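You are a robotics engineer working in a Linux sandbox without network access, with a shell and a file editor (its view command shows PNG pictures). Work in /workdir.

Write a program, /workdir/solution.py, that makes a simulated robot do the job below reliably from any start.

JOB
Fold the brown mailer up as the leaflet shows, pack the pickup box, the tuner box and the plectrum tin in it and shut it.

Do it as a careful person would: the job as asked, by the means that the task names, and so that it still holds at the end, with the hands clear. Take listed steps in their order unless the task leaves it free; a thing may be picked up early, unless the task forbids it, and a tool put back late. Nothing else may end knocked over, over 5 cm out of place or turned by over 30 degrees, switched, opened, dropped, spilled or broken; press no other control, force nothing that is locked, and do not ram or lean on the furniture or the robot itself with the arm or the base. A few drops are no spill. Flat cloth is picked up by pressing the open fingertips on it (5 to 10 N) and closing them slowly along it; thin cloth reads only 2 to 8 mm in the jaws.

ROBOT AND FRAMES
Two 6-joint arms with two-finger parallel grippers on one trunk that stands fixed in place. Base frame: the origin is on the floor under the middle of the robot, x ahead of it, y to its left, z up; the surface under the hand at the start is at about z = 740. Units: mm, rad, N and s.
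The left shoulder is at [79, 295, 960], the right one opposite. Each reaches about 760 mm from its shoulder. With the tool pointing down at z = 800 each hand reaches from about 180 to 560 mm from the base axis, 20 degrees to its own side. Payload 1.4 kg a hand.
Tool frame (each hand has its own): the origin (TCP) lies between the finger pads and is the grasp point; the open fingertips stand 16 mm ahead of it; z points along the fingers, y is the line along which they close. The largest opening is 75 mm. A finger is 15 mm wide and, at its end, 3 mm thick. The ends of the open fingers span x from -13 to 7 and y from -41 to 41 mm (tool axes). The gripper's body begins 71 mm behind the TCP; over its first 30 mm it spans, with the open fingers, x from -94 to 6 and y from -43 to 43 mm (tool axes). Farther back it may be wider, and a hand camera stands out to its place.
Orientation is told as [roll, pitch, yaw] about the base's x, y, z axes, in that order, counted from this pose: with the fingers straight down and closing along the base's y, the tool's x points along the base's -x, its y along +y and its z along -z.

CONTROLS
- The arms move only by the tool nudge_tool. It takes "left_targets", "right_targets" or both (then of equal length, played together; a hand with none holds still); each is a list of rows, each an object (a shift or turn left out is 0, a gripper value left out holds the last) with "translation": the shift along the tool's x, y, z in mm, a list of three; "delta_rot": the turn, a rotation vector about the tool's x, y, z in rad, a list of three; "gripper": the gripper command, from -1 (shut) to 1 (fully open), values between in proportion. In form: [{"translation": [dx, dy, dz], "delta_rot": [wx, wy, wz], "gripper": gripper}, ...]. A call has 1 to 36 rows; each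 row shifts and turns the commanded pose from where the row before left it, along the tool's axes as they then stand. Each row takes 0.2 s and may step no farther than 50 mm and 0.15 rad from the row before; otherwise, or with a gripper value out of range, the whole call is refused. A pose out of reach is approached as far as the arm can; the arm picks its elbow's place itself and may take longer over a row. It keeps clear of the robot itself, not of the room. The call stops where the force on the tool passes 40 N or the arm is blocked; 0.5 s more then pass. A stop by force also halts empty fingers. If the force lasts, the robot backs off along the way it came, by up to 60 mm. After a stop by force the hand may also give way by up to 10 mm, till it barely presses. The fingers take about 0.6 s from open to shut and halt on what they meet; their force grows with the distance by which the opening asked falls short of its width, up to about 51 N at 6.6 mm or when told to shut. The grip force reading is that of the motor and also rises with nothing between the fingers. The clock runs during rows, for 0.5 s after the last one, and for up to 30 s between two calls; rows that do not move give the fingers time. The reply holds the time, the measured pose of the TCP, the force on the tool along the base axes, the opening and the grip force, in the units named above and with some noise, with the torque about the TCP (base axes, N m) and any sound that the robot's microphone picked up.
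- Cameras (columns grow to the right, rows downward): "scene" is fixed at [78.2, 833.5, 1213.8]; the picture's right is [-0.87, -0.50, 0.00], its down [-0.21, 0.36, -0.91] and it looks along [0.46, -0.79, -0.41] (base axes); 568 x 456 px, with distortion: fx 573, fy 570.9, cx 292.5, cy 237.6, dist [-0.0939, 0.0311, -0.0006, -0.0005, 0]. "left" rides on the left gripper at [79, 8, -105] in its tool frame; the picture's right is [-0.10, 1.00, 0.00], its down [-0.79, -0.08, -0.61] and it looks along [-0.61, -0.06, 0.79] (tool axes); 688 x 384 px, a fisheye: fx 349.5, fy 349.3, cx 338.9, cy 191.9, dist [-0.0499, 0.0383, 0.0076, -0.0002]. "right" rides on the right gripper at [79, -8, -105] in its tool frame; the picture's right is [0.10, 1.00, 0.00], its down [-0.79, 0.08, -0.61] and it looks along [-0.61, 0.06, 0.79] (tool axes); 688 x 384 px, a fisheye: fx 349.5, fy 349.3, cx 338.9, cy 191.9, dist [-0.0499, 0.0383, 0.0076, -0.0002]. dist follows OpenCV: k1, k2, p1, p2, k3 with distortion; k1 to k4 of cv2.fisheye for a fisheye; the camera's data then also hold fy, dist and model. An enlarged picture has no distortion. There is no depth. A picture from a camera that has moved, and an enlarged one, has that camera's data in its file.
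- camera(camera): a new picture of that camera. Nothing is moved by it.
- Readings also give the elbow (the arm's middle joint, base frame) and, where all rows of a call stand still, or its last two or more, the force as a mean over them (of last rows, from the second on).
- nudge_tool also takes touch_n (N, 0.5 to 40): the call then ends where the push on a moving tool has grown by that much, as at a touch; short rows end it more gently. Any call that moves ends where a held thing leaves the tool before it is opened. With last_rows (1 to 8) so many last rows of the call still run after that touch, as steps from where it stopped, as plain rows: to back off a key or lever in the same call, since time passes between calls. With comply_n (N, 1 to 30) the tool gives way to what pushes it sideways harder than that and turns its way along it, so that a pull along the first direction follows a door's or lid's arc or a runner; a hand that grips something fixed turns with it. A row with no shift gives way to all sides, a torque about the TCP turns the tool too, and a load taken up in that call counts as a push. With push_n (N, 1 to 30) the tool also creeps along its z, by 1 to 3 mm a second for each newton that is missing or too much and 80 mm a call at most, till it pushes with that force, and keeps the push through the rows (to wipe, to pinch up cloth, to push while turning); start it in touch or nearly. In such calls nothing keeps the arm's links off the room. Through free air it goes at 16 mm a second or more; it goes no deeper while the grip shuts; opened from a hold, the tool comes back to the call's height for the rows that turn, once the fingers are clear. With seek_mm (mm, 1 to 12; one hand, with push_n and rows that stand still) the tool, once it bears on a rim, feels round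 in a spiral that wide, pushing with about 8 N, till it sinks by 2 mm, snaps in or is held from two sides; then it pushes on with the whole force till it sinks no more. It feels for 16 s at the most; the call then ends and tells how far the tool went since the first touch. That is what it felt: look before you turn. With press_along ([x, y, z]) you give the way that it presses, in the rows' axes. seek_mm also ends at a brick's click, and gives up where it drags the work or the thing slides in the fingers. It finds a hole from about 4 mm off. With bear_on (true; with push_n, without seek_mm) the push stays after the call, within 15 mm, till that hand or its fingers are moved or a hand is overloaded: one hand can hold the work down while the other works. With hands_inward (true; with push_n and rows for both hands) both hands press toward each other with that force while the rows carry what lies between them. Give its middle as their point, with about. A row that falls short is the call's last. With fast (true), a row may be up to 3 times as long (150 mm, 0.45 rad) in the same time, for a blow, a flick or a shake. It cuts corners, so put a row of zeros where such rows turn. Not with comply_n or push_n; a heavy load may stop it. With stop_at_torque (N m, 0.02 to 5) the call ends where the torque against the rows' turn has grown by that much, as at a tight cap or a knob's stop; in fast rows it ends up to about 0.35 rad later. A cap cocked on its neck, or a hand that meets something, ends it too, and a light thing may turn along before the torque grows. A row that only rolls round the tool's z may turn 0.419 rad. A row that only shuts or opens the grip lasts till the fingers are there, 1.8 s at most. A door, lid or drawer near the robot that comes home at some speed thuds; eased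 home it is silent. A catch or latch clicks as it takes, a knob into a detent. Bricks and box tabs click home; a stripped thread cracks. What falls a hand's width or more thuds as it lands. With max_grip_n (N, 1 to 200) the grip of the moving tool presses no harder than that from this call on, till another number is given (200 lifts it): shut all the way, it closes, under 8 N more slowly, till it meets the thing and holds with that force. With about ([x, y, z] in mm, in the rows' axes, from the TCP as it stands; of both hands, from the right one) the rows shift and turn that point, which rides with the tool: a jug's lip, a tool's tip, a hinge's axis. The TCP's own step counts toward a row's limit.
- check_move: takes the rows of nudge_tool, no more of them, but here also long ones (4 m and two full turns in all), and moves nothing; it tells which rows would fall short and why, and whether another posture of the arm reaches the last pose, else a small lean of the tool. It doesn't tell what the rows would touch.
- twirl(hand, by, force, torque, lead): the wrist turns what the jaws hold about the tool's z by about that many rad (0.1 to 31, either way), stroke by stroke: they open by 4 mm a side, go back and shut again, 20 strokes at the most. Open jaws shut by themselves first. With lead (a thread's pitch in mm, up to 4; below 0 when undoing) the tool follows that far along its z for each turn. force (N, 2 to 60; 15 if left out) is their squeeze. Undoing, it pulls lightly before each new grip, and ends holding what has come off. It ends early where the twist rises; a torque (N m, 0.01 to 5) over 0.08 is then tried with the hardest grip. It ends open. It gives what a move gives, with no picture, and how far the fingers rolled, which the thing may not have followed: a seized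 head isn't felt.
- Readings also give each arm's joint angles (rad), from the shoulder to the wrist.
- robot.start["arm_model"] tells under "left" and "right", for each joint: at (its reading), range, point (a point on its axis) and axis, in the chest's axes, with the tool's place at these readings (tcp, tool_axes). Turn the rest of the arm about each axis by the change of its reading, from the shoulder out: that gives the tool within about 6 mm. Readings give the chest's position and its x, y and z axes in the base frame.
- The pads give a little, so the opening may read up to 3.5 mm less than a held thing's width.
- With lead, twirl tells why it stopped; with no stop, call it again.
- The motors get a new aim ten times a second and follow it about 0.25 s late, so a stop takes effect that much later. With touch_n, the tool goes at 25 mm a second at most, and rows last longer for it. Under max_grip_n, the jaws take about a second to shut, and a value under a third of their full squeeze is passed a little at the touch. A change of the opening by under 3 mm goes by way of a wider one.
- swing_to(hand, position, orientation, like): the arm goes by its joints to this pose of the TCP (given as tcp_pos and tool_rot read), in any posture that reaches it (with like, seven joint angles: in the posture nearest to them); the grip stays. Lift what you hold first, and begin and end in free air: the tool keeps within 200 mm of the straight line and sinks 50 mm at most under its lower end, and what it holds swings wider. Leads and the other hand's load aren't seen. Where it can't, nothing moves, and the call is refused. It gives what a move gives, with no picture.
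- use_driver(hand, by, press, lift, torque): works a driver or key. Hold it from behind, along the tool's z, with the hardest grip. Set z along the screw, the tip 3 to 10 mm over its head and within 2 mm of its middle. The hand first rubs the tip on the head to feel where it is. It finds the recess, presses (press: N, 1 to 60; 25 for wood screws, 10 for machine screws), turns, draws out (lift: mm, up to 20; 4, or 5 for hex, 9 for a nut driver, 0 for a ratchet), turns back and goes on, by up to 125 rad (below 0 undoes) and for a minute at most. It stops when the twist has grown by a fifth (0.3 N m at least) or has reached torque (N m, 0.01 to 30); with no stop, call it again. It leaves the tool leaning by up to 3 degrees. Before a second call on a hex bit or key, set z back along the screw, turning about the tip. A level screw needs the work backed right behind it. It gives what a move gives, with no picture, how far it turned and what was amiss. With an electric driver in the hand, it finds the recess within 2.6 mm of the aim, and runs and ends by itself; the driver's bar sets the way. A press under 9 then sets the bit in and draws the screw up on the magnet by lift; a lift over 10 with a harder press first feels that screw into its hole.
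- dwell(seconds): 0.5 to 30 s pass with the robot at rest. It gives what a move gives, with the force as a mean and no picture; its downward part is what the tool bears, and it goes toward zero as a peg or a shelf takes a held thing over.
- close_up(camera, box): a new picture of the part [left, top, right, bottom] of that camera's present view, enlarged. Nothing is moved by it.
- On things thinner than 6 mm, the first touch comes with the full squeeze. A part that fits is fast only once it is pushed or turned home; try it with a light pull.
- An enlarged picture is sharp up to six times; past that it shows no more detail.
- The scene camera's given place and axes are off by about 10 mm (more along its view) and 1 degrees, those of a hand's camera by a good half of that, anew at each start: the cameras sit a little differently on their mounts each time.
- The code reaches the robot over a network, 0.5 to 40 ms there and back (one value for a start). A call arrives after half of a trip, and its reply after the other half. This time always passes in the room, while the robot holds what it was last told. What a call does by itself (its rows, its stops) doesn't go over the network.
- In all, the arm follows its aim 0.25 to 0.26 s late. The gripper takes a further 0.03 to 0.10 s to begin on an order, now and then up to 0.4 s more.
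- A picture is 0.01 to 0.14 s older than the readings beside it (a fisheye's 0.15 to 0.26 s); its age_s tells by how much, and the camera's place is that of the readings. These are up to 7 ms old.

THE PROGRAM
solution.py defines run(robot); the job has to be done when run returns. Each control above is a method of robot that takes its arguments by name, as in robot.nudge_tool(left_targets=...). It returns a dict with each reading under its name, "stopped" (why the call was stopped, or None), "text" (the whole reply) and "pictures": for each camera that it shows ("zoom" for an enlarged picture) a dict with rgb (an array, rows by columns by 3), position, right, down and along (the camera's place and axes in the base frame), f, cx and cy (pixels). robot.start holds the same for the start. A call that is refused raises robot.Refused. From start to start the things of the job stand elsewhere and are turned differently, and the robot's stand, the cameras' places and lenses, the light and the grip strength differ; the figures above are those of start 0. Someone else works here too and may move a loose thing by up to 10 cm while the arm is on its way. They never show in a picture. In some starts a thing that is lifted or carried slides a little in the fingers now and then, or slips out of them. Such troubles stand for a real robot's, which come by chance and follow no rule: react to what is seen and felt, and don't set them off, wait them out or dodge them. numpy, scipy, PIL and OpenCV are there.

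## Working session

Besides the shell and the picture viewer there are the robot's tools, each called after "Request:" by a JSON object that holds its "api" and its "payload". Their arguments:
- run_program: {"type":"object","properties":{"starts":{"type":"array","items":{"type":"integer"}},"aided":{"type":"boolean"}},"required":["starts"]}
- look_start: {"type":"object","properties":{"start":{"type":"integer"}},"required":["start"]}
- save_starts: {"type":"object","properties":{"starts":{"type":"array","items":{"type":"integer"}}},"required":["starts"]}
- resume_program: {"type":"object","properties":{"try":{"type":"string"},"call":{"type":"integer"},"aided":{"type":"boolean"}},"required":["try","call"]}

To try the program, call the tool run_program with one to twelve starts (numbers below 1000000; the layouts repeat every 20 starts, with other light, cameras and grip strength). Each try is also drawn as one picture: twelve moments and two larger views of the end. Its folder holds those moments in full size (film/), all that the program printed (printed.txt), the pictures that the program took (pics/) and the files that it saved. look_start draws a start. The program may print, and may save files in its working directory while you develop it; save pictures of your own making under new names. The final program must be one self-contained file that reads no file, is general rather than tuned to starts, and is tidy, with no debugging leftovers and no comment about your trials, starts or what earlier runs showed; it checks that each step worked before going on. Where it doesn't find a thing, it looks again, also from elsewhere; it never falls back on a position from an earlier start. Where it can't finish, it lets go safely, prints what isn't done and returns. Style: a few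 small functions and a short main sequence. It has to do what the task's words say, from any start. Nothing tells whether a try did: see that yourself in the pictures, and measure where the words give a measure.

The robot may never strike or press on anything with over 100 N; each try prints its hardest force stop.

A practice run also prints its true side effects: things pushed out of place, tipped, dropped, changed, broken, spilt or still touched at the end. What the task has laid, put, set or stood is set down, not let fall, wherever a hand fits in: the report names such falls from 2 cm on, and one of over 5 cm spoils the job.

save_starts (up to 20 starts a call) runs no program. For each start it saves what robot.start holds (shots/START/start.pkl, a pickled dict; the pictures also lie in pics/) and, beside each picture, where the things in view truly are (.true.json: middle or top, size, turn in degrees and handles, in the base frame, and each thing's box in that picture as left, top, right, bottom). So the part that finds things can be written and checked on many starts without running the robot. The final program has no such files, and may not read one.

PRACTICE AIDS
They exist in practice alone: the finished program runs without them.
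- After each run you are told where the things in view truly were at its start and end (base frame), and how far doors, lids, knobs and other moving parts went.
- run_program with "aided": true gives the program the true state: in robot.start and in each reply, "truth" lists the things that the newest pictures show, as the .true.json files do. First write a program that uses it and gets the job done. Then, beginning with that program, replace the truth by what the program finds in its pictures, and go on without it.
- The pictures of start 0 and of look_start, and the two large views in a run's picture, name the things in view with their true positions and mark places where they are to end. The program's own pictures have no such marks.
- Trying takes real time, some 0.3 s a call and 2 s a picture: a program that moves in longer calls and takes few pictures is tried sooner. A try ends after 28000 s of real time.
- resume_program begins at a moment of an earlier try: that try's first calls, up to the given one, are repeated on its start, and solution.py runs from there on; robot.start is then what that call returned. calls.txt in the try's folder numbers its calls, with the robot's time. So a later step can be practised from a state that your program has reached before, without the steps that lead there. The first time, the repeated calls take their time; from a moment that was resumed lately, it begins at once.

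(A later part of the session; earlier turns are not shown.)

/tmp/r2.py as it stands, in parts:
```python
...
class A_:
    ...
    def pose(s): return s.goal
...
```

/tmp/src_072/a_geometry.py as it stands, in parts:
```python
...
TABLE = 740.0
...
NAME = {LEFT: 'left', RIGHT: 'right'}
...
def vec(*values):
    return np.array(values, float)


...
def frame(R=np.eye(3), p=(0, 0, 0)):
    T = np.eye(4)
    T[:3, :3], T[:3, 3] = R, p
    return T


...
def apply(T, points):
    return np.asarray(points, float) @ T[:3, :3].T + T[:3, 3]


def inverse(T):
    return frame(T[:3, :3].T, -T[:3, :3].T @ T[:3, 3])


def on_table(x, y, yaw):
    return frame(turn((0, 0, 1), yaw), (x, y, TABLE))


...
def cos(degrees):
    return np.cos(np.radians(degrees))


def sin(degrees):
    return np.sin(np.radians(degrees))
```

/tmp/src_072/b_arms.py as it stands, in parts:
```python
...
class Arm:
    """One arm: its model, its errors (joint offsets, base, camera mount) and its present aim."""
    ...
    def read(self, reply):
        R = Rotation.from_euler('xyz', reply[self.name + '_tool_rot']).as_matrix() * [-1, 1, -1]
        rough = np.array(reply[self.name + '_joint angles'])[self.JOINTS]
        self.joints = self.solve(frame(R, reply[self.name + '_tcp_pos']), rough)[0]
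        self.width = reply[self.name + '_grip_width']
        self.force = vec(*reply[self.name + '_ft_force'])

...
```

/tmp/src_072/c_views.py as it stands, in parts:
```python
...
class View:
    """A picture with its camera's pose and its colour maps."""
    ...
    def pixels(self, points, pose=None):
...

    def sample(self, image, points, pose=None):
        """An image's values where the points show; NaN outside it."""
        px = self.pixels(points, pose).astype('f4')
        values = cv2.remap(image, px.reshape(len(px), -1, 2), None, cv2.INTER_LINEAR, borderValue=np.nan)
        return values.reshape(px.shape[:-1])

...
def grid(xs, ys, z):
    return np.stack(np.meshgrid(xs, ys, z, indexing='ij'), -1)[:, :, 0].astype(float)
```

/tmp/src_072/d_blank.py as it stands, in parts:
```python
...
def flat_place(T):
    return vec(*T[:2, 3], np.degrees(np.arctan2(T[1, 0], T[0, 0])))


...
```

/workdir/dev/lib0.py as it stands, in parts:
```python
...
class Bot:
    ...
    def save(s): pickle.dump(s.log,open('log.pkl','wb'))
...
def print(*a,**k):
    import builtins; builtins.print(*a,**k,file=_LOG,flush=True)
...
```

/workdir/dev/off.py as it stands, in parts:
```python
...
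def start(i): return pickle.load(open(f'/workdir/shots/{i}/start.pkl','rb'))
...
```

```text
truly, at the end (base frame, mm): brown mailer middle [371.0, -60.0, 741.0], turned -84.0 degrees; pickup box middle [613.0, 226.0, 749.0], turned -120.0 degrees; brown mailer inside top [374.0, -60.0, 743.0], turned -84.0 degrees; tuner box middle [579.0, -242.0, 748.0], turned -23.0 degrees; plectrum tin middle [673.0, -204.0, 748.0], turned -109.0 degrees; brown mailer left inner wall middle [352.0, 135.0, 741.0], turned to -0.0 degrees (shut 90.0, open 0.0); brown mailer left wall top middle [355.0, 99.0, 741.0], turned to -0.0 degrees (shut 90.0, open 0.0); brown mailer right front ear middle [297.0, -175.0, 741.0], turned to -0.0 degrees (shut 90.0, open 0.0); brown mailer front wall middle [286.0, -68.0, 741.0], turned to 0.0 degrees (shut 90.0, open 0.0); brown mailer left outer wall middle [359.0, 62.0, 741.0], turned to -0.0 degrees (shut 90.0, open 0.0); brown mailer left front ear middle [276.0, 39.0, 741.0], turned to -0.0 degrees (shut 90.0, open 0.0); brown mailer right outer wall middle [382.0, -182.0, 741.0], turned to -0.0 degrees (shut 90.0, open 0.0); brown mailer right wall top middle [386.0, -219.0, 741.0], turned to -0.0 degrees (shut 90.0, open 0.0); brown mailer left back ear middle [444.0, 55.0, 741.0], turned to 0.0 degrees (shut 90.0, open 0.0); brown mailer right inner wall middle [389.0, -255.0, 741.0], turned to -0.0 degrees (shut 90.0, open 0.0); brown mailer right back ear middle [465.0, -159.0, 741.0], turned to 0.0 degrees (shut 90.0, open 0.0)
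truly, parts that move: brown mailer right outer wall turns from 90 (shut) to 0 (open) degrees: -0 at the start, -0 to -0 on the way, -0 at the end; brown mailer right wall top turns from 90 (shut) to 0 (open) degrees: -0 at the start, -0 to -0 on the way, -0 at the end; brown mailer right front ear turns from 90 (shut) to 0 (open) degrees: -0 at the start, -0 to -0 on the way, -0 at the end; brown mailer right inner wall turns from 90 (shut) to 0 (open) degrees: -0 at the start, -0 to -0 on the way, -0 at the end; brown mailer right back ear turns from 90 (shut) to 0 (open) degrees: 0 at the start, 0 to 0 on the way, 0 at the end; brown mailer front wall turns from 90 (shut) to 0 (open) degrees: 0 at the start, 0 to 0 on the way, 0 at the end; brown mailer left front ear turns from 90 (shut) to 0 (open) degrees: -0 at the start, -0 to -0 on the way, -0 at the end; brown mailer back wall turns from 90 (shut) to 0 (open) degrees: -0 at the start, -0 to -0 on the way, -0 at the end

start 9: the program ran to its end; ended at 67 s after 48 calls; force stops 0; side effects: none; picture: runs/073_start9/film.png
truly, at the start (base frame, mm): brown mailer middle [267.0, 1.0, 741.0], turned -107.0 degrees; pickup box middle [424.0, 263.0, 749.0], turned 32.0 degrees; brown mailer inside top [271.0, 0.0, 743.0], turned -107.0 degrees; tuner box middle [600.0, -200.0, 748.0], turned 57.0 degrees; plectrum tin middle [346.0, -235.0, 748.0], turned 17.0 degrees; brown mailer right back ear middle [316.0, -127.0, 741.0], turned to 0.0 degrees (shut 90.0, open 0.0); brown mailer right lid wing middle [399.0, -146.0, 741.0], turned to 0.0 degrees (shut 90.0, open 0.0); red plug middle [333.0, -325.0, 747.0], turned -90.0 degrees; brown mailer right wall top middle [221.0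, -152.0, 741.0], turned to -0.0 degrees (shut 90.0, open 0.0); brown mailer left outer wall middle [303.0, 118.0, 741.0], turned to -0.0 degrees (shut 90.0, open 0.0); brown mailer right inner wall middle [210.0, -187.0, 741.0], turned to -0.0 degrees (shut 90.0, open 0.0); brown mailer right outer wall middle [231.0, -117.0, 741.0], turned to -0.0 degrees (shut 90.0, open 0.0); brown mailer left wall top middle [314.0, 154.0, 741.0], turned to -0.0 degrees (shut 90.0, open 0.0); brown mailer left back ear middle [379.0, 79.0, 741.0], turned to 0.0 degrees (shut 90.0, open 0.0); brown mailer left inner wall middle [324.0, 188.0, 741.0], turned to -0.0 degrees (shut 90.0, open 0.0); brown mailer left front ear middle [218.0, 128.0, 741.0], turned to -0.0 degrees (shut 90.0, open 0.0)
truly, at the end (base frame, mm): brown mailer middle [267.0, 1.0, 741.0], turned -107.0 degrees; pickup box middle [424.0, 263.0, 749.0], turned 32.0 degrees; brown mailer inside top [271.0, 0.0, 743.0], turned -107.0 degrees; tuner box middle [600.0, -200.0, 748.0], turned 57.0 degrees; plectrum tin middle [346.0, -235.0, 748.0], turned 17.0 degrees; brown mailer left outer wall middle [303.0, 118.0, 741.0], turned to -0.0 degrees (shut 90.0, open 0.0); brown mailer left wall top middle [314.0, 154.0, 741.0], turned to -0.0 degrees (shut 90.0, open 0.0); brown mailer right back ear middle [316.0, -127.0, 741.0], turned to 0.0 degrees (shut 90.0, open 0.0); brown mailer left inner wall middle [324.0, 188.0, 741.0], turned to -0.0 degrees (shut 90.0, open 0.0); brown mailer right outer wall middle [231.0, -117.0, 741.0], turned to -0.0 degrees (shut 90.0, open 0.0); brown mailer left back ear middle [379.0, 79.0, 741.0], turned to 0.0 degrees (shut 90.0, open 0.0); brown mailer left front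 ear middle [218.0, 128.0, 741.0], turned to -0.0 degrees (shut 90.0, open 0.0); brown mailer right wall top middle [221.0, -152.0, 741.0], turned to -0.0 degrees (shut 90.0, open 0.0); brown mailer right lid wing middle [399.0, -146.0, 741.0], turned to 0.0 degrees (shut 90.0, open 0.0); brown mailer back wall middle [349.0, -24.0, 741.0], turned to -0.0 degrees (shut 90.0, open 0.0); brown mailer right inner wall middle [210.0, -187.0, 741.0], turned to -0.0 degrees (shut 90.0, open 0.0)
truly, parts that move: brown mailer right back ear turns from 90 (shut) to 0 (open) degrees: 0 at the start, 0 to 0 on the way, 0 at the end; brown mailer right lid wing turns from 90 (shut) to 0 (open) degrees: 0 at the start, 0 to 0 on the way, 0 at the end; brown mailer right wall top turns from 90 (shut) to 0 (open) degrees: -0 at the start, -0 to -0 on the way, -0 at the end; brown mailer left outer wall turns from 90 (shut) to 0 (open) degrees: -0 at the start, -0 to -0 on the way, -0 at the end; brown mailer right inner wall turns from 90 (shut) to 0 (open) degrees: -0 at the start, -0 to -0 on the way, -0 at the end; brown mailer right outer wall turns from 90 (shut) to 0 (open) degrees: -0 at the start, -0 to -0 on the way, -0 at the end; brown mailer left wall top turns from 90 (shut) to 0 (open) degrees: -0 at the start, -0 to -0 on the way, -0 at the end; brown mailer left back ear turns from 90 (shut) to 0 (open) degrees: 0 at the start, 0 to 0 on the way, 0 at the end

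start 11: the program ran to its end; ended at 67 s after 48 calls; force stops 0; side effects: none; picture: runs/073_start11/film.png
truly, at the start (base frame, mm): brown mailer middle [306.0, 58.0, 741.0], turned -89.0 degrees; pickup box middle [563.0, 291.0, 749.0], turned -32.0 degrees; brown mailer inside top [310.0, 58.0, 743.0], turned -89.0 degrees; tuner box middle [446.0, -137.0, 748.0], turned -48.0 degrees; plectrum tin middle [472.0, -229.0, 748.0], turned -157.0 degrees; brown mailer right wall top middle [310.0, -102.0, 741.0], turned to -0.0 degrees (shut 90.0, open 0.0); brown mailer right inner wall middle [311.0, -138.0, 741.0], turned to -0.0 degrees (shut 90.0, open 0.0); brown mailer right outer wall middle [309.0, -65.0, 741.0], turned to -0.0 degrees (shut 90.0, open 0.0); brown mailer left outer wall middle [303.0, 180.0, 741.0], turned to -0.0 degrees (shut 90.0, open 0.0); brown mailer left wall top middle [302.0, 218.0, 741.0], turned to -0.0 degrees (shut 90.0, open 0.0); brown mailer left back ear middle [387.0, 168.0, 741.0], turned to 0.0 degrees (shut 90.0, open 0.0); brown mailer left front ear middle [219.0, 163.0, 741.0], turned to -0.0 degrees (shut 90.0, open 0.0); brown mailer right back ear middle [393.0, -48.0, 741.0], turned to 0.0 degrees (shut 90.0, open 0.0); brown mailer back wall middle [392.0, 60.0, 741.0], turned to -0.0 degrees (shut 90.0, open 0.0); brown mailer right front ear middle [225.0, -52.0, 741.0], turned to -0.0 degrees (shut 90.0, open 0.0); brown mailer front wall middle [221.0, 56.0, 741.0], turned to 0.0 degrees (shut 90.0, open 0.0)
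truly, at the end (base frame, mm): brown mailer middle [306.0, 58.0, 741.0], turned -89.0 degrees; pickup box middle [563.0, 291.0, 749.0], turned -32.0 degrees; brown mailer inside top [310.0, 58.0, 743.0], turned -89.0 degrees; tuner box middle [446.0, -137.0, 748.0], turned -48.0 degrees; plectrum tin middle [472.0, -229.0, 748.0], turned -157.0 degrees; brown mailer right inner wall middle [311.0, -138.0, 741.0], turned to -0.0 degrees (shut 90.0, open 0.0); brown mailer right wall top middle [310.0, -102.0, 741.0], turned to -0.0 degrees (shut 90.0, open 0.0); brown mailer right outer wall middle [309.0, -65.0, 741.0], turned to -0.0 degrees (shut 90.0, open 0.0); brown mailer left outer wall middle [303.0, 180.0, 741.0], turned to -0.0 degrees (shut 90.0, open 0.0); brown mailer left back ear middle [387.0, 168.0, 741.0], turned to 0.0 degrees (shut 90.0, open 0.0); brown mailer left wall top middle [302.0, 218.0, 741.0], turned to -0.0 degrees (shut 90.0, open 0.0); brown mailer left front ear middle [219.0, 163.0, 741.0], turned to -0.0 degrees (shut 90.0, open 0.0); brown mailer back wall middle [392.0, 60.0, 741.0], turned to -0.0 degrees (shut 90.0, open 0.0); brown mailer front wall middle [221.0, 56.0, 741.0], turned to 0.0 degrees (shut 90.0, open 0.0); brown mailer right front ear middle [225.0, -52.0, 741.0], turned to -0.0 degrees (shut 90.0, open 0.0); brown mailer right back ear middle [393.0, -48.0, 741.0], turned to 0.0 degrees (shut 90.0, open 0.0)
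truly, parts that move: brown mailer right wall top turns from 90 (shut) to 0 (open) degrees: -0 at the start, -0 to -0 on the way, -0 at the end; brown mailer right inner wall turns from 90 (shut) to 0 (open) degrees: -0 at the start, -0 to -0 on the way, -0 at the end; brown mailer right outer wall turns from 90 (shut) to 0 (open) degrees: -0 at the start, -0 to -0 on the way, -0 at the end; brown mailer left outer wall turns from 90 (shut) to 0 (open) degrees: -0 at the start, -0 to -0 on the way, -0 at the end; brown mailer left wall top turns from 90 (shut) to 0 (open) degrees: -0 at the start, -0 to -0 on the way, -0 at the end; brown mailer left back ear turns from 90 (shut) to 0 (open) degrees: 0 at the start, 0 to 0 on the way, 0 at the end; brown mailer left front ear turns from 90 (shut) to 0 (open) degrees: -0 at the start, -0 to -0 on the way, -0 at the end; brown mailer right back ear turns from 90 (shut) to 0 (open) degrees: 0 at the start, 0 to 0 on the way, 0 at the end

start 12: the program ran to its end; ended at 69 s after 48 calls; force stops 0; side effects: none; picture: runs/073_start12/film.png
truly, at the start (base frame, mm): brown mailer middle [317.0, -33.0, 741.0], turned -92.0 degrees; pickup box middle [497.0, 174.0, 749.0], turned -105.0 degrees; brown mailer inside top [321.0, -33.0, 743.0], turned -92.0 degrees; tuner box middle [376.0, -358.0, 748.0], turned -161.0 degrees; plectrum tin middle [565.0, -305.0, 748.0], turned -151.0 degrees; brown mailer left front ear middle [237.0, 78.0, 741.0], turned to -0.0 degrees (shut 90.0, open 0.0); brown mailer left outer wall middle [321.0, 89.0, 741.0], turned to -0.0 degrees (shut 90.0, open 0.0); brown mailer front wall middle [231.0, -30.0, 741.0], turned to 0.0 degrees (shut 90.0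, open 0.0); brown mailer left wall top middle [323.0, 127.0, 741.0], turned to -0.0 degrees (shut 90.0, open 0.0); brown mailer left inner wall middle [324.0, 163.0, 741.0], turned to -0.0 degrees (shut 90.0, open 0.0); brown mailer left back ear middle [405.0, 71.0, 741.0], turned to 0.0 degrees (shut 90.0, open 0.0); brown mailer back wall middle [402.0, -37.0, 741.0], turned to -0.0 degrees (shut 90.0, open 0.0); brown mailer right front ear middle [228.0, -137.0, 741.0], turned to -0.0 degrees (shut 90.0, open 0.0); brown mailer right inner wall middle [309.0, -229.0, 741.0], turned to -0.0 degrees (shut 90.0, open 0.0); brown mailer right wall top middle [310.0, -193.0, 741.0], turned to -0.0 degrees (shut 90.0, open 0.0); brown mailer right outer wall middle [312.0, -156.0, 741.0], turned to -0.0 degrees (shut 90.0, open 0.0)
truly, at the end (base frame, mm): brown mailer middle [317.0, -33.0, 741.0], turned -92.0 degrees; pickup box middle [497.0, 174.0, 749.0], turned -105.0 degrees; brown mailer inside top [321.0, -33.0, 743.0], turned -92.0 degrees; tuner box middle [376.0, -358.0, 748.0], turned -161.0 degrees; plectrum tin middle [565.0, -305.0, 748.0], turned -151.0 degrees; brown mailer left wall top middle [323.0, 127.0, 741.0], turned to -0.0 degrees (shut 90.0, open 0.0); brown mailer left outer wall middle [321.0, 89.0, 741.0], turned to -0.0 degrees (shut 90.0, open 0.0); brown mailer left inner wall middle [324.0, 163.0, 741.0], turned to -0.0 degrees (shut 90.0, open 0.0); brown mailer right outer wall middle [312.0, -156.0, 741.0], turned to -0.0 degrees (shut 90.0, open 0.0); brown mailer right wall top middle [310.0, -193.0, 741.0], turned to -0.0 degrees (shut 90.0, open 0.0); brown mailer left front ear middle [237.0, 78.0, 741.0], turned to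 -0.0 degrees (shut 90.0, open 0.0); brown mailer right front ear middle [228.0, -137.0, 741.0], turned to -0.0 degrees (shut 90.0, open 0.0); brown mailer right back ear middle [396.0, -144.0, 741.0], turned to 0.0 degrees (shut 90.0, open 0.0); brown mailer left back ear middle [405.0, 71.0, 741.0], turned to 0.0 degrees (shut 90.0, open 0.0); brown mailer front wall middle [231.0, -30.0, 741.0], turned to 0.0 degrees (shut 90.0, open 0.0); brown mailer right inner wall middle [309.0, -229.0, 741.0], turned to -0.0 degrees (shut 90.0, open 0.0)
truly, parts that move: brown mailer left front ear turns from 90 (shut) to 0 (open) degrees: -0 at the start, -0 to -0 on the way, -0 at the end; brown mailer left outer wall turns from 90 (shut) to 0 (open) degrees: -0 at the start, -0 to -0 on the way, -0 at the end; brown mailer front wall turns from 90 (shut) to 0 (open) degrees: 0 at the start, 0 to 0 on the way, 0 at the end; brown mailer left wall top turns from 90 (shut) to 0 (open) degrees: -0 at the start, -0 to -0 on the way, -0 at the end; brown mailer left inner wall turns from 90 (shut) to 0 (open) degrees: -0 at the start, -0 to -0 on the way, -0 at the end; brown mailer left back ear turns from 90 (shut) to 0 (open) degrees: 0 at the start, 0 to 0 on the way, 0 at the end; brown mailer back wall turns from 90 (shut) to 0 (open) degrees: -0 at the start, -0 to -0 on the way, -0 at the end; brown mailer right front ear turns from 90 (shut) to 0 (open) degrees: -0 at the start, -0 to -0 on the way, -0 at the end

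start 13: the program ran to its end; ended at 70 s after 48 calls; force stops 0; side effects: none; picture: runs/073_start13/film.png
truly, at the start (base frame, mm): brown mailer middle [351.0, -18.0, 741.0], turned -121.0 degrees; pickup box middle [529.0, 73.0, 749.0], turned -16.0 degrees; brown mailer inside top [354.0, -20.0, 743.0], turned -121.0 degrees; tuner box middle [397.0, -294.0, 748.0], turned -138.0 degrees; plectrum tin middle [505.0, -309.0, 748.0], turned 53.0 degrees; yellow plug middle [323.0, -595.0, 745.0], turned -90.0 degrees; brown mailer left front ear middle [333.0, 117.0, 741.0], turned to -0.0 degrees (shut 90.0, open 0.0); red plug middle [333.0, -535.0, 747.0], turned -90.0 degrees; yellow power lead middle [234.0, -625.0, 743.0]; brown mailer front wall middle [278.0, 25.0, 741.0], turned to 0.0 degrees (shut 90.0, open 0.0); red patch lead middle [234.0, -505.0, 743.0]; brown mailer left outer wall middle [413.0, 87.0, 741.0], turned to -0.0 degrees (shut 90.0, open 0.0); yellow plug middle [323.0, -655.0, 745.0], turned -90.0 degrees; red plug middle [333.0, -475.0, 747.0], turned -90.0 degrees; brown mailer left wall top middle [432.0, 120.0, 741.0], turned to -0.0 degrees (shut 90.0, open 0.0); brown mailer left inner wall middle [451.0, 151.0, 741.0], turned to -0.0 degrees (shut 90.0, open 0.0)
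truly, at the end (base frame, mm): brown mailer middle [351.0, -18.0, 741.0], turned -121.0 degrees; pickup box middle [529.0, 73.0, 749.0], turned -16.0 degrees; brown mailer inside top [354.0, -20.0, 743.0], turned -121.0 degrees; tuner box middle [397.0, -294.0, 748.0], turned -138.0 degrees; plectrum tin middle [505.0, -309.0, 748.0], turned 53.0 degrees; brown mailer right outer wall middle [289.0, -123.0, 741.0], turned to -0.0 degrees (shut 90.0, open 0.0); brown mailer left front ear middle [333.0, 117.0, 741.0], turned to -0.0 degrees (shut 90.0, open 0.0); brown mailer right wall top middle [269.0, -156.0, 741.0], turned to -0.0 degrees (shut 90.0, open 0.0); brown mailer right back ear middle [368.0, -153.0, 741.0], turned to 0.0 degrees (shut 90.0, open 0.0); brown mailer right inner wall middle [251.0, -187.0, 741.0], turned to -0.0 degrees (shut 90.0, open 0.0); brown mailer front wall middle [278.0, 25.0, 741.0], turned to 0.0 degrees (shut 90.0, open 0.0); brown mailer right front ear middle [224.0, -68.0, 741.0], turned to -0.0 degrees (shut 90.0, open 0.0); brown mailer left outer wall middle [413.0, 87.0, 741.0], turned to -0.0 degrees (shut 90.0, open 0.0); brown mailer left wall top middle [432.0, 120.0, 741.0], turned to -0.0 degrees (shut 90.0, open 0.0); brown mailer back wall middle [425.0, -62.0, 741.0], turned to -0.0 degrees (shut 90.0, open 0.0); brown mailer left inner wall middle [451.0, 151.0, 741.0], turned to -0.0 degrees (shut 90.0, open 0.0)
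truly, parts that move: brown mailer left front ear turns from 90 (shut) to 0 (open) degrees: -0 at the start, -0 to -0 on the way, -0 at the end; brown mailer front wall turns from 90 (shut) to 0 (open) degrees: 0 at the start, 0 to 0 on the way, 0 at the end; brown mailer left outer wall turns from 90 (shut) to 0 (open) degrees: -0 at the start, -0 to -0 on the way, -0 at the end; brown mailer left wall top turns from 90 (shut) to 0 (open) degrees: -0 at the start, -0 to -0 on the way, -0 at the end; brown mailer left inner wall turns from 90 (shut) to 0 (open) degrees: -0 at the start, -0 to -0 on the way, -0 at the end; brown mailer right inner wall turns from 90 (shut) to 0 (open) degrees: -0 at the start, -0 to -0 on the way, -0 at the end; brown mailer right wall top turns from 90 (shut) to 0 (open) degrees: -0 at the start, -0 to -0 on the way, -0 at the end; brown mailer right back ear turns from 90 (shut) to 0 (open) degrees: 0 at the start, 0 to 0 on the way, 0 at the end

start 14: the program ran to its end; ended at 59 s after 42 calls; force stops 0; side effects: none; picture: runs/073_start14/film.png
truly, at the start (base frame, mm): brown mailer middle [406.0, -94.0, 741.0], turned -76.0 degrees; pickup box middle [557.0, 149.0, 749.0], turned 29.0 degrees; brown mailer inside top [410.0, -93.0, 743.0], turned -76.0 degrees; tuner box middle [555.0, -321.0, 748.0], turned 82.0 degrees; plectrum tin middle [648.0, -288.0, 748.0], turned -26.0 degrees; brown mailer left front ear middle [298.0, -10.0, 741.0], turned to -0.0 degrees (shut 90.0, open 0.0); brown mailer left wall top middle [367.0, 61.0, 741.0], turned to -0.0 degrees (shut 90.0, open 0.0); brown mailer left outer wall middle [376.0, 25.0, 741.0], turned to -0.0 degrees (shut 90.0, open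 0.0); brown mailer left inner wall middle [358.0, 97.0, 741.0], turned to -0.0 degrees (shut 90.0, open 0.0); brown mailer front wall middle [323.0, -114.0, 741.0], turned to 0.0 degrees (shut 90.0, open 0.0); brown mailer left back ear middle [461.0, 31.0, 741.0], turned to 0.0 degrees (shut 90.0, open 0.0); brown mailer right front ear middle [351.0, -219.0, 741.0], turned to -0.0 degrees (shut 90.0, open 0.0); brown mailer right outer wall middle [436.0, -212.0, 741.0], turned to -0.0 degrees (shut 90.0, open 0.0); brown mailer right wall top middle [445.0, -249.0, 741.0], turned to -0.0 degrees (shut 90.0, open 0.0); brown mailer back wall middle [489.0, -73.0, 741.0], turned to -0.0 degrees (shut 90.0, open 0.0); brown mailer right inner wall middle [454.0, -284.0, 741.0], turned to -0.0 degrees (shut 90.0, open 0.0)
truly, at the end (base frame, mm): brown mailer middle [406.0, -94.0, 741.0], turned -76.0 degrees; pickup box middle [557.0, 149.0, 749.0], turned 29.0 degrees; brown mailer inside top [410.0, -93.0, 743.0], turned -76.0 degrees; tuner box middle [555.0, -321.0, 748.0], turned 82.0 degrees; plectrum tin middle [648.0, -288.0, 748.0], turned -26.0 degrees; brown mailer front wall middle [323.0, -114.0, 741.0], turned to 0.0 degrees (shut 90.0, open 0.0); brown mailer left inner wall middle [358.0, 97.0, 741.0], turned to -0.0 degrees (shut 90.0, open 0.0); brown mailer left wall top middle [367.0, 61.0, 741.0], turned to -0.0 degrees (shut 90.0, open 0.0); brown mailer right front ear middle [351.0, -219.0, 741.0], turned to -0.0 degrees (shut 90.0, open 0.0); brown mailer left outer wall middle [376.0, 25.0, 741.0], turned to -0.0 degrees (shut 90.0, open 0.0); brown mailer left front ear middle [298.0, -10.0, 741.0], turned to -0.0 degrees (shut 90.0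, open 0.0); brown mailer right outer wall middle [436.0, -212.0, 741.0], turned to -0.0 degrees (shut 90.0, open 0.0); brown mailer left back ear middle [461.0, 31.0, 741.0], turned to 0.0 degrees (shut 90.0, open 0.0); brown mailer right wall top middle [445.0, -249.0, 741.0], turned to -0.0 degrees (shut 90.0, open 0.0); brown mailer back wall middle [489.0, -73.0, 741.0], turned to -0.0 degrees (shut 90.0, open 0.0); brown mailer right back ear middle [514.0, -177.0, 741.0], turned to 0.0 degrees (shut 90.0, open 0.0)
truly, parts that move: brown mailer left front ear turns from 90 (shut) to 0 (open) degrees: -0 at the start, -0 to -0 on the way, -0 at the end; brown mailer left wall top turns from 90 (shut) to 0 (open) degrees: -0 at the start, -0 to -0 on the way, -0 at the end; brown mailer left outer wall turns from 90 (shut) to 0 (open) degrees: -0 at the start, -0 to -0 on the way, -0 at the end; brown mailer left inner wall turns from 90 (shut) to 0 (open) degrees: -0 at the start, -0 to -0 on the way, -0 at the end; brown mailer front wall turns from 90 (shut) to 0 (open) degrees: 0 at the start, 0 to 0 on the way, 0 at the end; brown mailer left back ear turns from 90 (shut) to 0 (open) degrees: 0 at the start, 0 to 0 on the way, 0 at the end; brown mailer right front ear turns from 90 (shut) to 0 (open) degrees: -0 at the start, -0 to -0 on the way, -0 at the end; brown mailer right outer wall turns from 90 (shut) to 0 (open) degrees: -0 at the start, -0 to -0 on the way, -0 at the end

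start 17: the program ran to its end; ended at 68 s after 48 calls; force stops 0; side effects: none; picture: runs/073_start17/film.png
truly, at the start (base frame, mm): brown mailer middle [281.0, 31.0, 741.0], turned -97.0 degrees; pickup box middle [490.0, 221.0, 749.0], turned -110.0 degrees; brown mailer inside top [285.0, 31.0, 743.0], turned -97.0 degrees; tuner box middle [310.0, -313.0, 748.0], turned 168.0 degrees; plectrum tin middle [494.0, -205.0, 748.0], turned 118.0 degrees; brown mailer left outer wall middle [297.0, 153.0, 741.0], turned to -0.0 degrees (shut 90.0, open 0.0); brown mailer left wall top middle [302.0, 190.0, 741.0], turned to -0.0 degrees (shut 90.0, open 0.0); brown mailer left back ear middle [379.0, 127.0, 741.0], turned to 0.0 degrees (shut 90.0, open 0.0); brown mailer left inner wall middle [306.0, 226.0, 741.0], turned to -0.0 degrees (shut 90.0, open 0.0); brown mailer left front ear middle [212.0, 149.0, 741.0], turned to -0.0 degrees (shut 90.0, open 0.0); brown mailer back wall middle [366.0, 20.0, 741.0], turned to -0.0 degrees (shut 90.0, open 0.0); brown mailer front wall middle [197.0, 42.0, 741.0], turned to 0.0 degrees (shut 90.0, open 0.0); brown mailer left lid wing middle [462.0, 111.0, 741.0], turned to 0.0 degrees (shut 90.0, open 0.0); brown mailer right inner wall middle [256.0, -164.0, 741.0], turned to -0.0 degrees (shut 90.0, open 0.0); brown mailer right wall top middle [261.0, -127.0, 741.0], turned to -0.0 degrees (shut 90.0, open 0.0); brown mailer lid middle [450.0, 9.0, 741.0], turned to -0.0 degrees (shut 90.0, open 0.0)
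truly, at the end (base frame, mm): brown mailer middle [281.0, 31.0, 741.0], turned -97.0 degrees; pickup box middle [490.0, 221.0, 749.0], turned -110.0 degrees; brown mailer inside top [285.0, 31.0, 743.0], turned -97.0 degrees; tuner box middle [310.0, -313.0, 748.0], turned 168.0 degrees; plectrum tin middle [494.0, -205.0, 748.0], turned 118.0 degrees; brown mailer left outer wall middle [297.0, 153.0, 741.0], turned to -0.0 degrees (shut 90.0, open 0.0); brown mailer right wall top middle [261.0, -127.0, 741.0], turned to -0.0 degrees (shut 90.0, open 0.0); brown mailer right outer wall middle [266.0, -90.0, 741.0], turned to -0.0 degrees (shut 90.0, open 0.0); brown mailer right back ear middle [351.0, -86.0, 741.0], turned to 0.0 degrees (shut 90.0, open 0.0); brown mailer left wall top middle [302.0, 190.0, 741.0], turned to -0.0 degrees (shut 90.0, open 0.0); brown mailer left back ear middle [379.0, 127.0, 741.0], turned to 0.0 degrees (shut 90.0, open 0.0); brown mailer right inner wall middle [256.0, -164.0, 741.0], turned to -0.0 degrees (shut 90.0, open 0.0); brown mailer left front ear middle [212.0, 149.0, 741.0], turned to -0.0 degrees (shut 90.0, open 0.0); brown mailer left inner wall middle [306.0, 226.0, 741.0], turned to -0.0 degrees (shut 90.0, open 0.0); brown mailer back wall middle [366.0, 20.0, 741.0], turned to -0.0 degrees (shut 90.0, open 0.0); brown mailer right lid wing middle [436.0, -92.0, 741.0], turned to 0.0 degrees (shut 90.0, open 0.0)
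truly, parts that move: brown mailer left outer wall turns from 90 (shut) to 0 (open) degrees: -0 at the start, -0 to -0 on the way, -0 at the end; brown mailer left wall top turns from 90 (shut) to 0 (open) degrees: -0 at the start, -0 to -0 on the way, -0 at the end; brown mailer left back ear turns from 90 (shut) to 0 (open) degrees: 0 at the start, 0 to 0 on the way, 0 at the end; brown mailer left inner wall turns from 90 (shut) to 0 (open) degrees: -0 at the start, -0 to -0 on the way, -0 at the end; brown mailer left front ear turns from 90 (shut) to 0 (open) degrees: -0 at the start, -0 to -0 on the way, -0 at the end; brown mailer back wall turns from 90 (shut) to 0 (open) degrees: -0 at the start, -0 to -0 on the way, -0 at the end; brown mailer front wall turns from 90 (shut) to 0 (open) degrees: 0 at the start, 0 to 0 on the way, 0 at the end; brown mailer left lid wing turns from 90 (shut) to 0 (open) degrees: 0 at the start, 0 to 0 on the way, 0 at the end
```

```bash
cd /workdir
for d in runs/073_start*; do echo $d $(grep -c . $d/log.txt) $(grep sight $d/log.txt | awk '{printf "%s ",$2}'); grep -E "^cal|FAIL|STOP" $d/log.txt | cut -c1-170|tail -1; done
cat > src/f_things.py <<'E'


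# ---------------------------------------------------------------- the things

THINGS = {'pickup box': (90, 44, 18), 'tuner box': (64, 46, 17), 'plectrum tin': (59, 39, 16)}
ROUNDED = {'pickup box': 0, 'tuner box': 0, 'plectrum tin': 5}
COMPASS = vec(*[(cos(angle), sin(angle)) for angle in range(0, 360, 15)])


def coloured(view, name):
    """Where a picture shows a thing's colour: blue, yellow or red."""
    w, r = view.tints()
    return {'pickup box': (w < -.8) & (r < -.36), 'tuner box': (w - 2 * r > .35) & (w > .3),
            'plectrum tin': (r > .3) & (r > 1.2 * w + .15)}[name].astype('u1')


def corners(size, inset=0):
    return vec(*[(a * (size[0] / 2 - inset), b * (size[1] / 2 - inset), c * size[2]) for a in (-1, 1) for b in (-1, 1) for c in (0, 1)])


def sight_thing(view, name, level=0):
    """Fit a thing's outline to each patch of its colour; gives the best (misfit, frame)."""
    size, best, eye = THINGS[name], (np.inf, None), view.pose[:3, 3]
    mask = cv2.morphologyEx(cv2.morphologyEx(coloured(view, name), cv2.MORPH_CLOSE, np.ones((3, 3))), cv2.MORPH_OPEN, np.ones((2, 2)))

    def spans(points):
        ground = eye + (points - eye) * ((TABLE + level + size[2] - eye[2]) / (points[:, 2:] - eye[2]))
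        return (ground[:, :2] @ COMPASS.T).max(0)

    def placed(x):
        return on_table(*x[:3]) @ frame(p=(0, 0, level))

    for contour in cv2.findContours(mask, cv2.RETR_EXTERNAL, cv2.CHAIN_APPROX_SIMPLE)[0]:
        rays = view.rays(cv2.convexHull(contour)[:, 0])
        if cv2.contourArea(contour) < 150 or rays[:, 2].max() > -.3:
            continue
        seen = spans(eye + rays)
        middle = seen @ COMPASS / 12
        for yaw in (0, 60, 120):
            fit = least_squares(lambda x: spans(apply(placed(x), corners(size, ROUNDED[name]))) + ROUNDED[name] - seen,
                                [*middle, yaw], loss='soft_l1', ftol=1e-3)
            best = min(best, (np.sqrt((fit.fun ** 2).mean()), placed(fit.x)), key=lambda b: b[0])
    return best
E
python3 - <<'E'
p='/workdir/src/c_views.py'; s=open(p).read()
s=s.replace('''    def sample(self''','''    def rays(self, pixels):
        """The directions in which a hand's camera sees pixels."""
        p = self.picture
        K = vec((p['f'], 0, p['cx']), (0, p['fy'], p['cy']), (0, 0, 1))
        flat = cv2.fisheye.undistortPoints(pixels.astype(float)[:, None], K, vec(*p['dist']))[:, 0]
        rays = np.c_[flat, np.ones(len(flat))] @ self.pose[:3, :3].T
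        return rays / np.linalg.norm(rays, axis=1)[:, None]

    def tints(self):
        """Warmth and redness, counted from those of the card."""
        return self.warmth - self.arm.card[0], self.redness - self.arm.card[1]

    def sample(self''',1)
open(p,'w').write(s)
E
cat > dev/load.py <<'E'
import sys; sys.path.insert(0,'/workdir/dev')
from clear import *
from PIL import Image
def load(d):
    D=pickle.load(open(d+'/views.pkl','rb')); st=pickle.load(open(f"/workdir/shots/{int(d.split('start')[1])%20}/start.pkl",'rb'))
    arms={s:Arm(s,st) for s in NAME}; V=[]
    for s in NAME: arms[s].errors=D['errors'][s]
    for p in D['V']:
        v=View(p['picture']); v.pose=p['pose']; v.arm=arms[p['side']]; V.append(v)
    for v in V[-2:]:
        g=apply(D['box'],grid(np.arange(-45,110,5),np.arange(-70,70,5),3)); v.arm.card=[np.nanmedian(v.sample(m,g)) for m in(v.warmth,v.redness)]
    return D,arms,V
RUNS=sorted(glob.glob('/workdir/runs/073_start*'),key=lambda d:int(d.split('start')[1]))
E
cat > /tmp/t.py <<'E'
from load import *
import time
for d in RUNS:
    D,arms,V=load(d); t=D['TR']['brown mailer']; print(d[-7:],'box err',flat_place(D['box'])-(*t['centre'][:2],t['yaw']+90),np.round(arms[1].card,2)*100,np.round(arms[-1].card,2)*100)
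    for n in THINGS:
        t=D['TR'][n]; out=[]
        for v in V:
            m,T=sight_thing(v,n)
            if m<4.5:
                e=flat_place(T)-(*t['centre'][:2],t['yaw']); e[2]=(e[2]+90)%180-90; out.append(f"{m:.1f}({e[0]:.0f},{e[1]:.0f},{e[2]:.0f})")
        print('   ',n[:3],*out)
E
PYTHONPATH=dev python3 /tmp/t.py
```

```text
runs/073_start0 20 274 249 226 225 229 97 234 198 275 179 208 164 252
cal [375.3 127.5 -22.4] [1.5 1.9 1.1 1.2 1.  0.8 0.5 1.  0.5 0.5 0.7] [ 0.  -0.2  0.8  0.   0.6  1.1] [ 1.  -0.1  3.3] [10.6  0.8 -6.9]
runs/073_start1 24 265 266 224 235 261 229 246 211 242 251 247 203 206 201 207 233
cal [299.4 -13.2  -5. ] [0.6 1.1 1.3 0.7 1.  1.  0.9 0.8 1.7 1.1 1.7 1.1 1.7 1.5 0.7 0.7] [-0.4  0.   0.9  0.9  0.8 -6.8] [ 9.4  3.1 -1.4] [-2.3  1.3  8. ]
runs/073_start11 23 262 261 220 249 264 246 216 228 237 269 272 224 222 218 214 230
cal [298.7  60.    1.4] [0.9 0.5 2.  1.  1.4 0.8 0.7 0.6 1.2 1.1 1.6 0.7 0.8 1.5 1.1 0.7] [0.1 0.  0.5 3.  1.3 1.4] [ 6.8  2.1 -2.3] [ 3.1 -3.   8.1]
runs/073_start12 23 283 284 230 245 250 219 263 218 246 237 255 216 230 182 216 245
cal [311.8 -39.9  -3. ] [1.2 1.2 1.5 0.8 0.7 1.5 0.9 1.2 1.2 1.  1.8 0.7 0.9 1.  1.2 0.7] [-0.4 -0.2  0.8  2.   1.6 -0.5] [ 3.7 -1.7 -1.5] [ 6.3  1.7 -4.2]
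runs/073_start13 23 283 286 231 236 239 232 254 233 263 261 228 200 201 40 200 234
cal [338.2 -14.1 -30.1] [1.2 0.9 1.2 0.7 0.6 1.3 0.8 0.6 0.7 1.  1.  0.7 0.5 1.1 0.9] [-0.1 -0.1  0.4  2.8 -2.4 -2. ] [ 5.1 -2.2 -1.2] [6.  1.2 0.6]
runs/073_start14 20 330 238 238 230 270 335 265 254 207 205 189 192 209
cal [400.7 -83.6  15. ] [1.7 0.5 0.8 0.9 0.9 1.4 0.7 1.3 1.1 0.7 1.5 0.9 0.8] [ 0.1  0.3  0.6  0.7 -3.  -0.2] [ 4.4 -0.8 -0.5] [-6.3  0.1  8.1]
runs/073_start17 23 254 260 234 234 259 235 213 218 238 244 253 208 200 201 215 211
cal [276.3  30.5  -7.6] [0.5 2.3 1.4 1.  2.2 0.9 0.7 1.4 1.6 1.3 1.7 1.1 0.7 1.2 0.9 1. ] [-0.2  0.   0.7  0.6  0.7  0.8] [-2.7  0.3 -0.9] [-1.7  1.1  7.3]
runs/073_start2 22 302 280 189 226 232 197 218 258 294 284 220 218 195 200 232
cal [376.    4.4  33.5] [0.8 1.1 1.6 0.6 0.7 1.1 0.8 0.6 0.7 0.7 1.1 0.5 1.  1.3 0.9] [ 0.1 -0.2  0.2 -0.3  0.8 -1.3] [3.2 0.1 0.3] [ 3.5  3.8 -1.9]
runs/073_start3 23 270 286 235 255 240 220 227 202 253 278 219 209 227 191 186 263
cal [306.   18.8 -22.2] [1.  0.9 1.4 0.7 0.8 1.4 0.9 0.6 0.9 1.4 1.6 0.7 1.  1.4 1.  0.8] [-0.7  0.2  0.7  2.2 -1.5  0.8] [ 5.5 -1.6  1. ] [-2.5 -1.4  7.3]
runs/073_start5 23 287 277 221 237 264 226 220 251 278 241 240 200 193 169 214 231
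cal [344.2  10.2  11.7] [0.8 1.1 1.5 0.5 1.1 1.1 0.8 0.7 1.1 0.7 1.3 1.  1.1 0.9 0.9] [ 0.   0.1  0.5  2.2  2.2 -1.4] [ 1.6 -0.8 -3. ] [-2.4 -2.2 -5.9]
runs/073_start7 22 339 270 252 275 231 261 243 309 255 272 186 216 153 198 244
cal [356.8 -58.3   5.5] [1.2 0.8 1.2 0.6 0.8 1.  0.7 1.  1.4 0.8 1.1 1.1 0.8 0.9] [-0.2  0.3  0.5  4.6 -1.  -0.3] [ 8.3 -1.2 -2.7] [14.5  2.1 -7.4]
runs/073_start9 23 250 264 218 244 228 232 208 201 208 238 236 186 211 190 182 217
cal [264.4   0.3 -16.8] [1.2 0.9 0.9 1.  1.3 0.8 0.5 1.  2.1 0.9 2.1 1.2 1.2 1.4 1.3 0.8] [-0.4  0.3 -0.1 -0.4 -1.   0.1] [-4.5 -0.9 -0.3] [-7.5  0.5  9. ]Traceback (most recent call last):
  File "/tmp/t.py", line 1, in <module>
    from load import *
  File "/workdir/dev/load.py", line 2, in <module>
    from clear import *
  File "/workdir/dev/clear.py", line 4, in <module>
    for f in sorted(glob.glob('/workdir/src/[a-y]_*.py')): exec(compile(open(f).read(),f,'exec'),G)
                                                           ~~~~^^^^^^^^^^^^^^^^^^^^^^^^^^^^^^^^^^^^
  File "/workdir/src/a_geometry.py", line 8, in <module>
    import cv2
ModuleNotFoundError: No module named 'cv2'
```

```bash
cd /workdir; cat > dev/py <<'E'
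#!/bin/bash
PYTHONPATH=/workdir/dev:$PYTHONPATH exec python3 "$@"
E
chmod +x dev/py; sed -i "s|^    D,arms,V=load(d); t=D\['TR'\]\['brown mailer'\];.*|    D,arms,V=load(d); t=D['TR']['brown mailer']; W=on_table(*t['centre'][:2],t['yaw']+90)@inverse(D['box']); print(d[-7:])|; s|e=flat_place(T)|e=flat_place(W@T)|" /tmp/t.py; time dev/py /tmp/t.py
```

```text
_start0
    pic 4.3(6,5,4)
    tun 1.8(4,1,-0) 2.0(3,2,3) 1.7(7,4,1) 1.5(4,-1,1) 1.0(6,0,1) 1.2(4,-0,-0) 3.5(-0,2,0) 1.4(-1,0,-0)
    ple 2.7(3,1,-0) 2.6(-0,-1,3)
_start1
    pic 3.9(-0,2,5)
    tun 1.4(1,1,1) 3.2(-3,7,-2) 1.4(-0,1,0)
    ple 3.8(3,1,4) 2.9(7,-1,4) 3.8(7,-0,4)
_start2
    pic
    tun 2.2(7,3,0) 1.9(1,-4,-1) 1.9(4,1,0) 1.8(2,-3,-1) 2.7(-5,-1,-2)
    ple
_start3
    pic 4.3(6,4,1)
    tun 1.1(2,-2,-1) 1.9(-2,4,2) 1.1(-0,-1,-1)
    ple 2.7(2,-1,1) 3.5(0,-1,6)
_start5
    pic 4.2(6,4,5)
    tun 3.5(-2,11,-3) 1.7(-0,-2,1) 3.5(5,5,0) 3.8(-4,6,-4) 3.1(-3,-1,1)
    ple 4.2(5,-4,-2) 4.1(3,-2,-2)
_start7
    pic
    tun 3.4(1,7,6) 2.0(4,1,-0) 3.0(6,9,-2) 1.4(6,-0,-0) 2.5(5,5,2) 1.9(6,1,2) 2.5(-3,6,3)
    ple
_start9
    pic 3.7(2,1,-1)
    tun 2.7(-2,5,-1) 1.2(1,-0,0) 1.1(2,-3,-0) 2.7(4,1,-2) 1.1(2,-3,-1) 1.4(-3,-1,-1)
    ple 1.9(-0,-1,-0) 2.6(-2,-2,-2)
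start11
    pic
    tun 2.8(-0,5,2) 2.4(-3,-2,4) 2.1(3,7,3) 1.6(2,-4,1) 1.1(4,2,0) 1.4(-3,1,-1) 1.6(-3,-1,1)
    ple 3.5(-1,-2,6) 2.8(2,-4,3) 2.9(3,-3,-2)
start12
    pic 3.9(2,6,1) 3.7(2,3,1)
    tun 1.0(3,-1,1) 2.6(0,7,1) 0.8(3,-0,1)
    ple 3.5(7,-2,2) 4.0(6,1,2)
start13
    pic
    tun 3.7(-2,9,2) 1.3(1,-2,-1) 3.0(-3,2,2) 1.3(-2,-1,-0)
    ple 3.3(3,-4,5) 4.1(4,-4,-8)
start14
    pic
    tun 2.1(-4,11,1) 1.7(2,11,1) 0.9(3,-3,1) 2.2(1,4,0) 1.2(4,-2,1) 2.3(-7,7,1)
    ple
start17
    pic 3.3(1,5,4) 3.7(3,4,5)
    tun 1.9(0,4,-1) 1.1(0,-1,1)
    ple 4.4(2,0,3) 3.5(5,-1,3) 3.4(5,-0,3)
real	0m12.599s
user	0m12.520s
sys	0m0.306s
```

```bash
cd /workdir; cat > /tmp/t2.py <<'E'
from load import *
ims=[]
for d in RUNS[::2]:
    D,arms,V=load(d); t=D['TR']['brown mailer']; W=on_table(*t['centre'][:2],t['yaw']+90)@inverse(D['box']); row=[]
    for n in THINGS:
        t=D['TR'][n]; T=inverse(W)@on_table(*t['centre'][:2],t['yaw']); v=V[2 if n[:2]=='pi' else 3]; c=v.pixels(apply(T,(0,0,9))).astype(int)
        im=cv2.resize(cv2.getRectSubPix(v.picture['rgb'],(100,66),tuple(map(float,c))),None,fx=3,fy=3,interpolation=cv2.INTER_CUBIC)
        m=cv2.resize(cv2.getRectSubPix(coloured(v,n)*255,(100,66),tuple(map(float,c))),None,fx=3,fy=3,interpolation=0)
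        row+=[im,np.dstack([m]*3)]
    ims.append(np.hstack(row))
Image.fromarray(np.vstack(ims)).save('/tmp/g.png')
E
dev/py /tmp/t2.py
```

```text
(no output)
```

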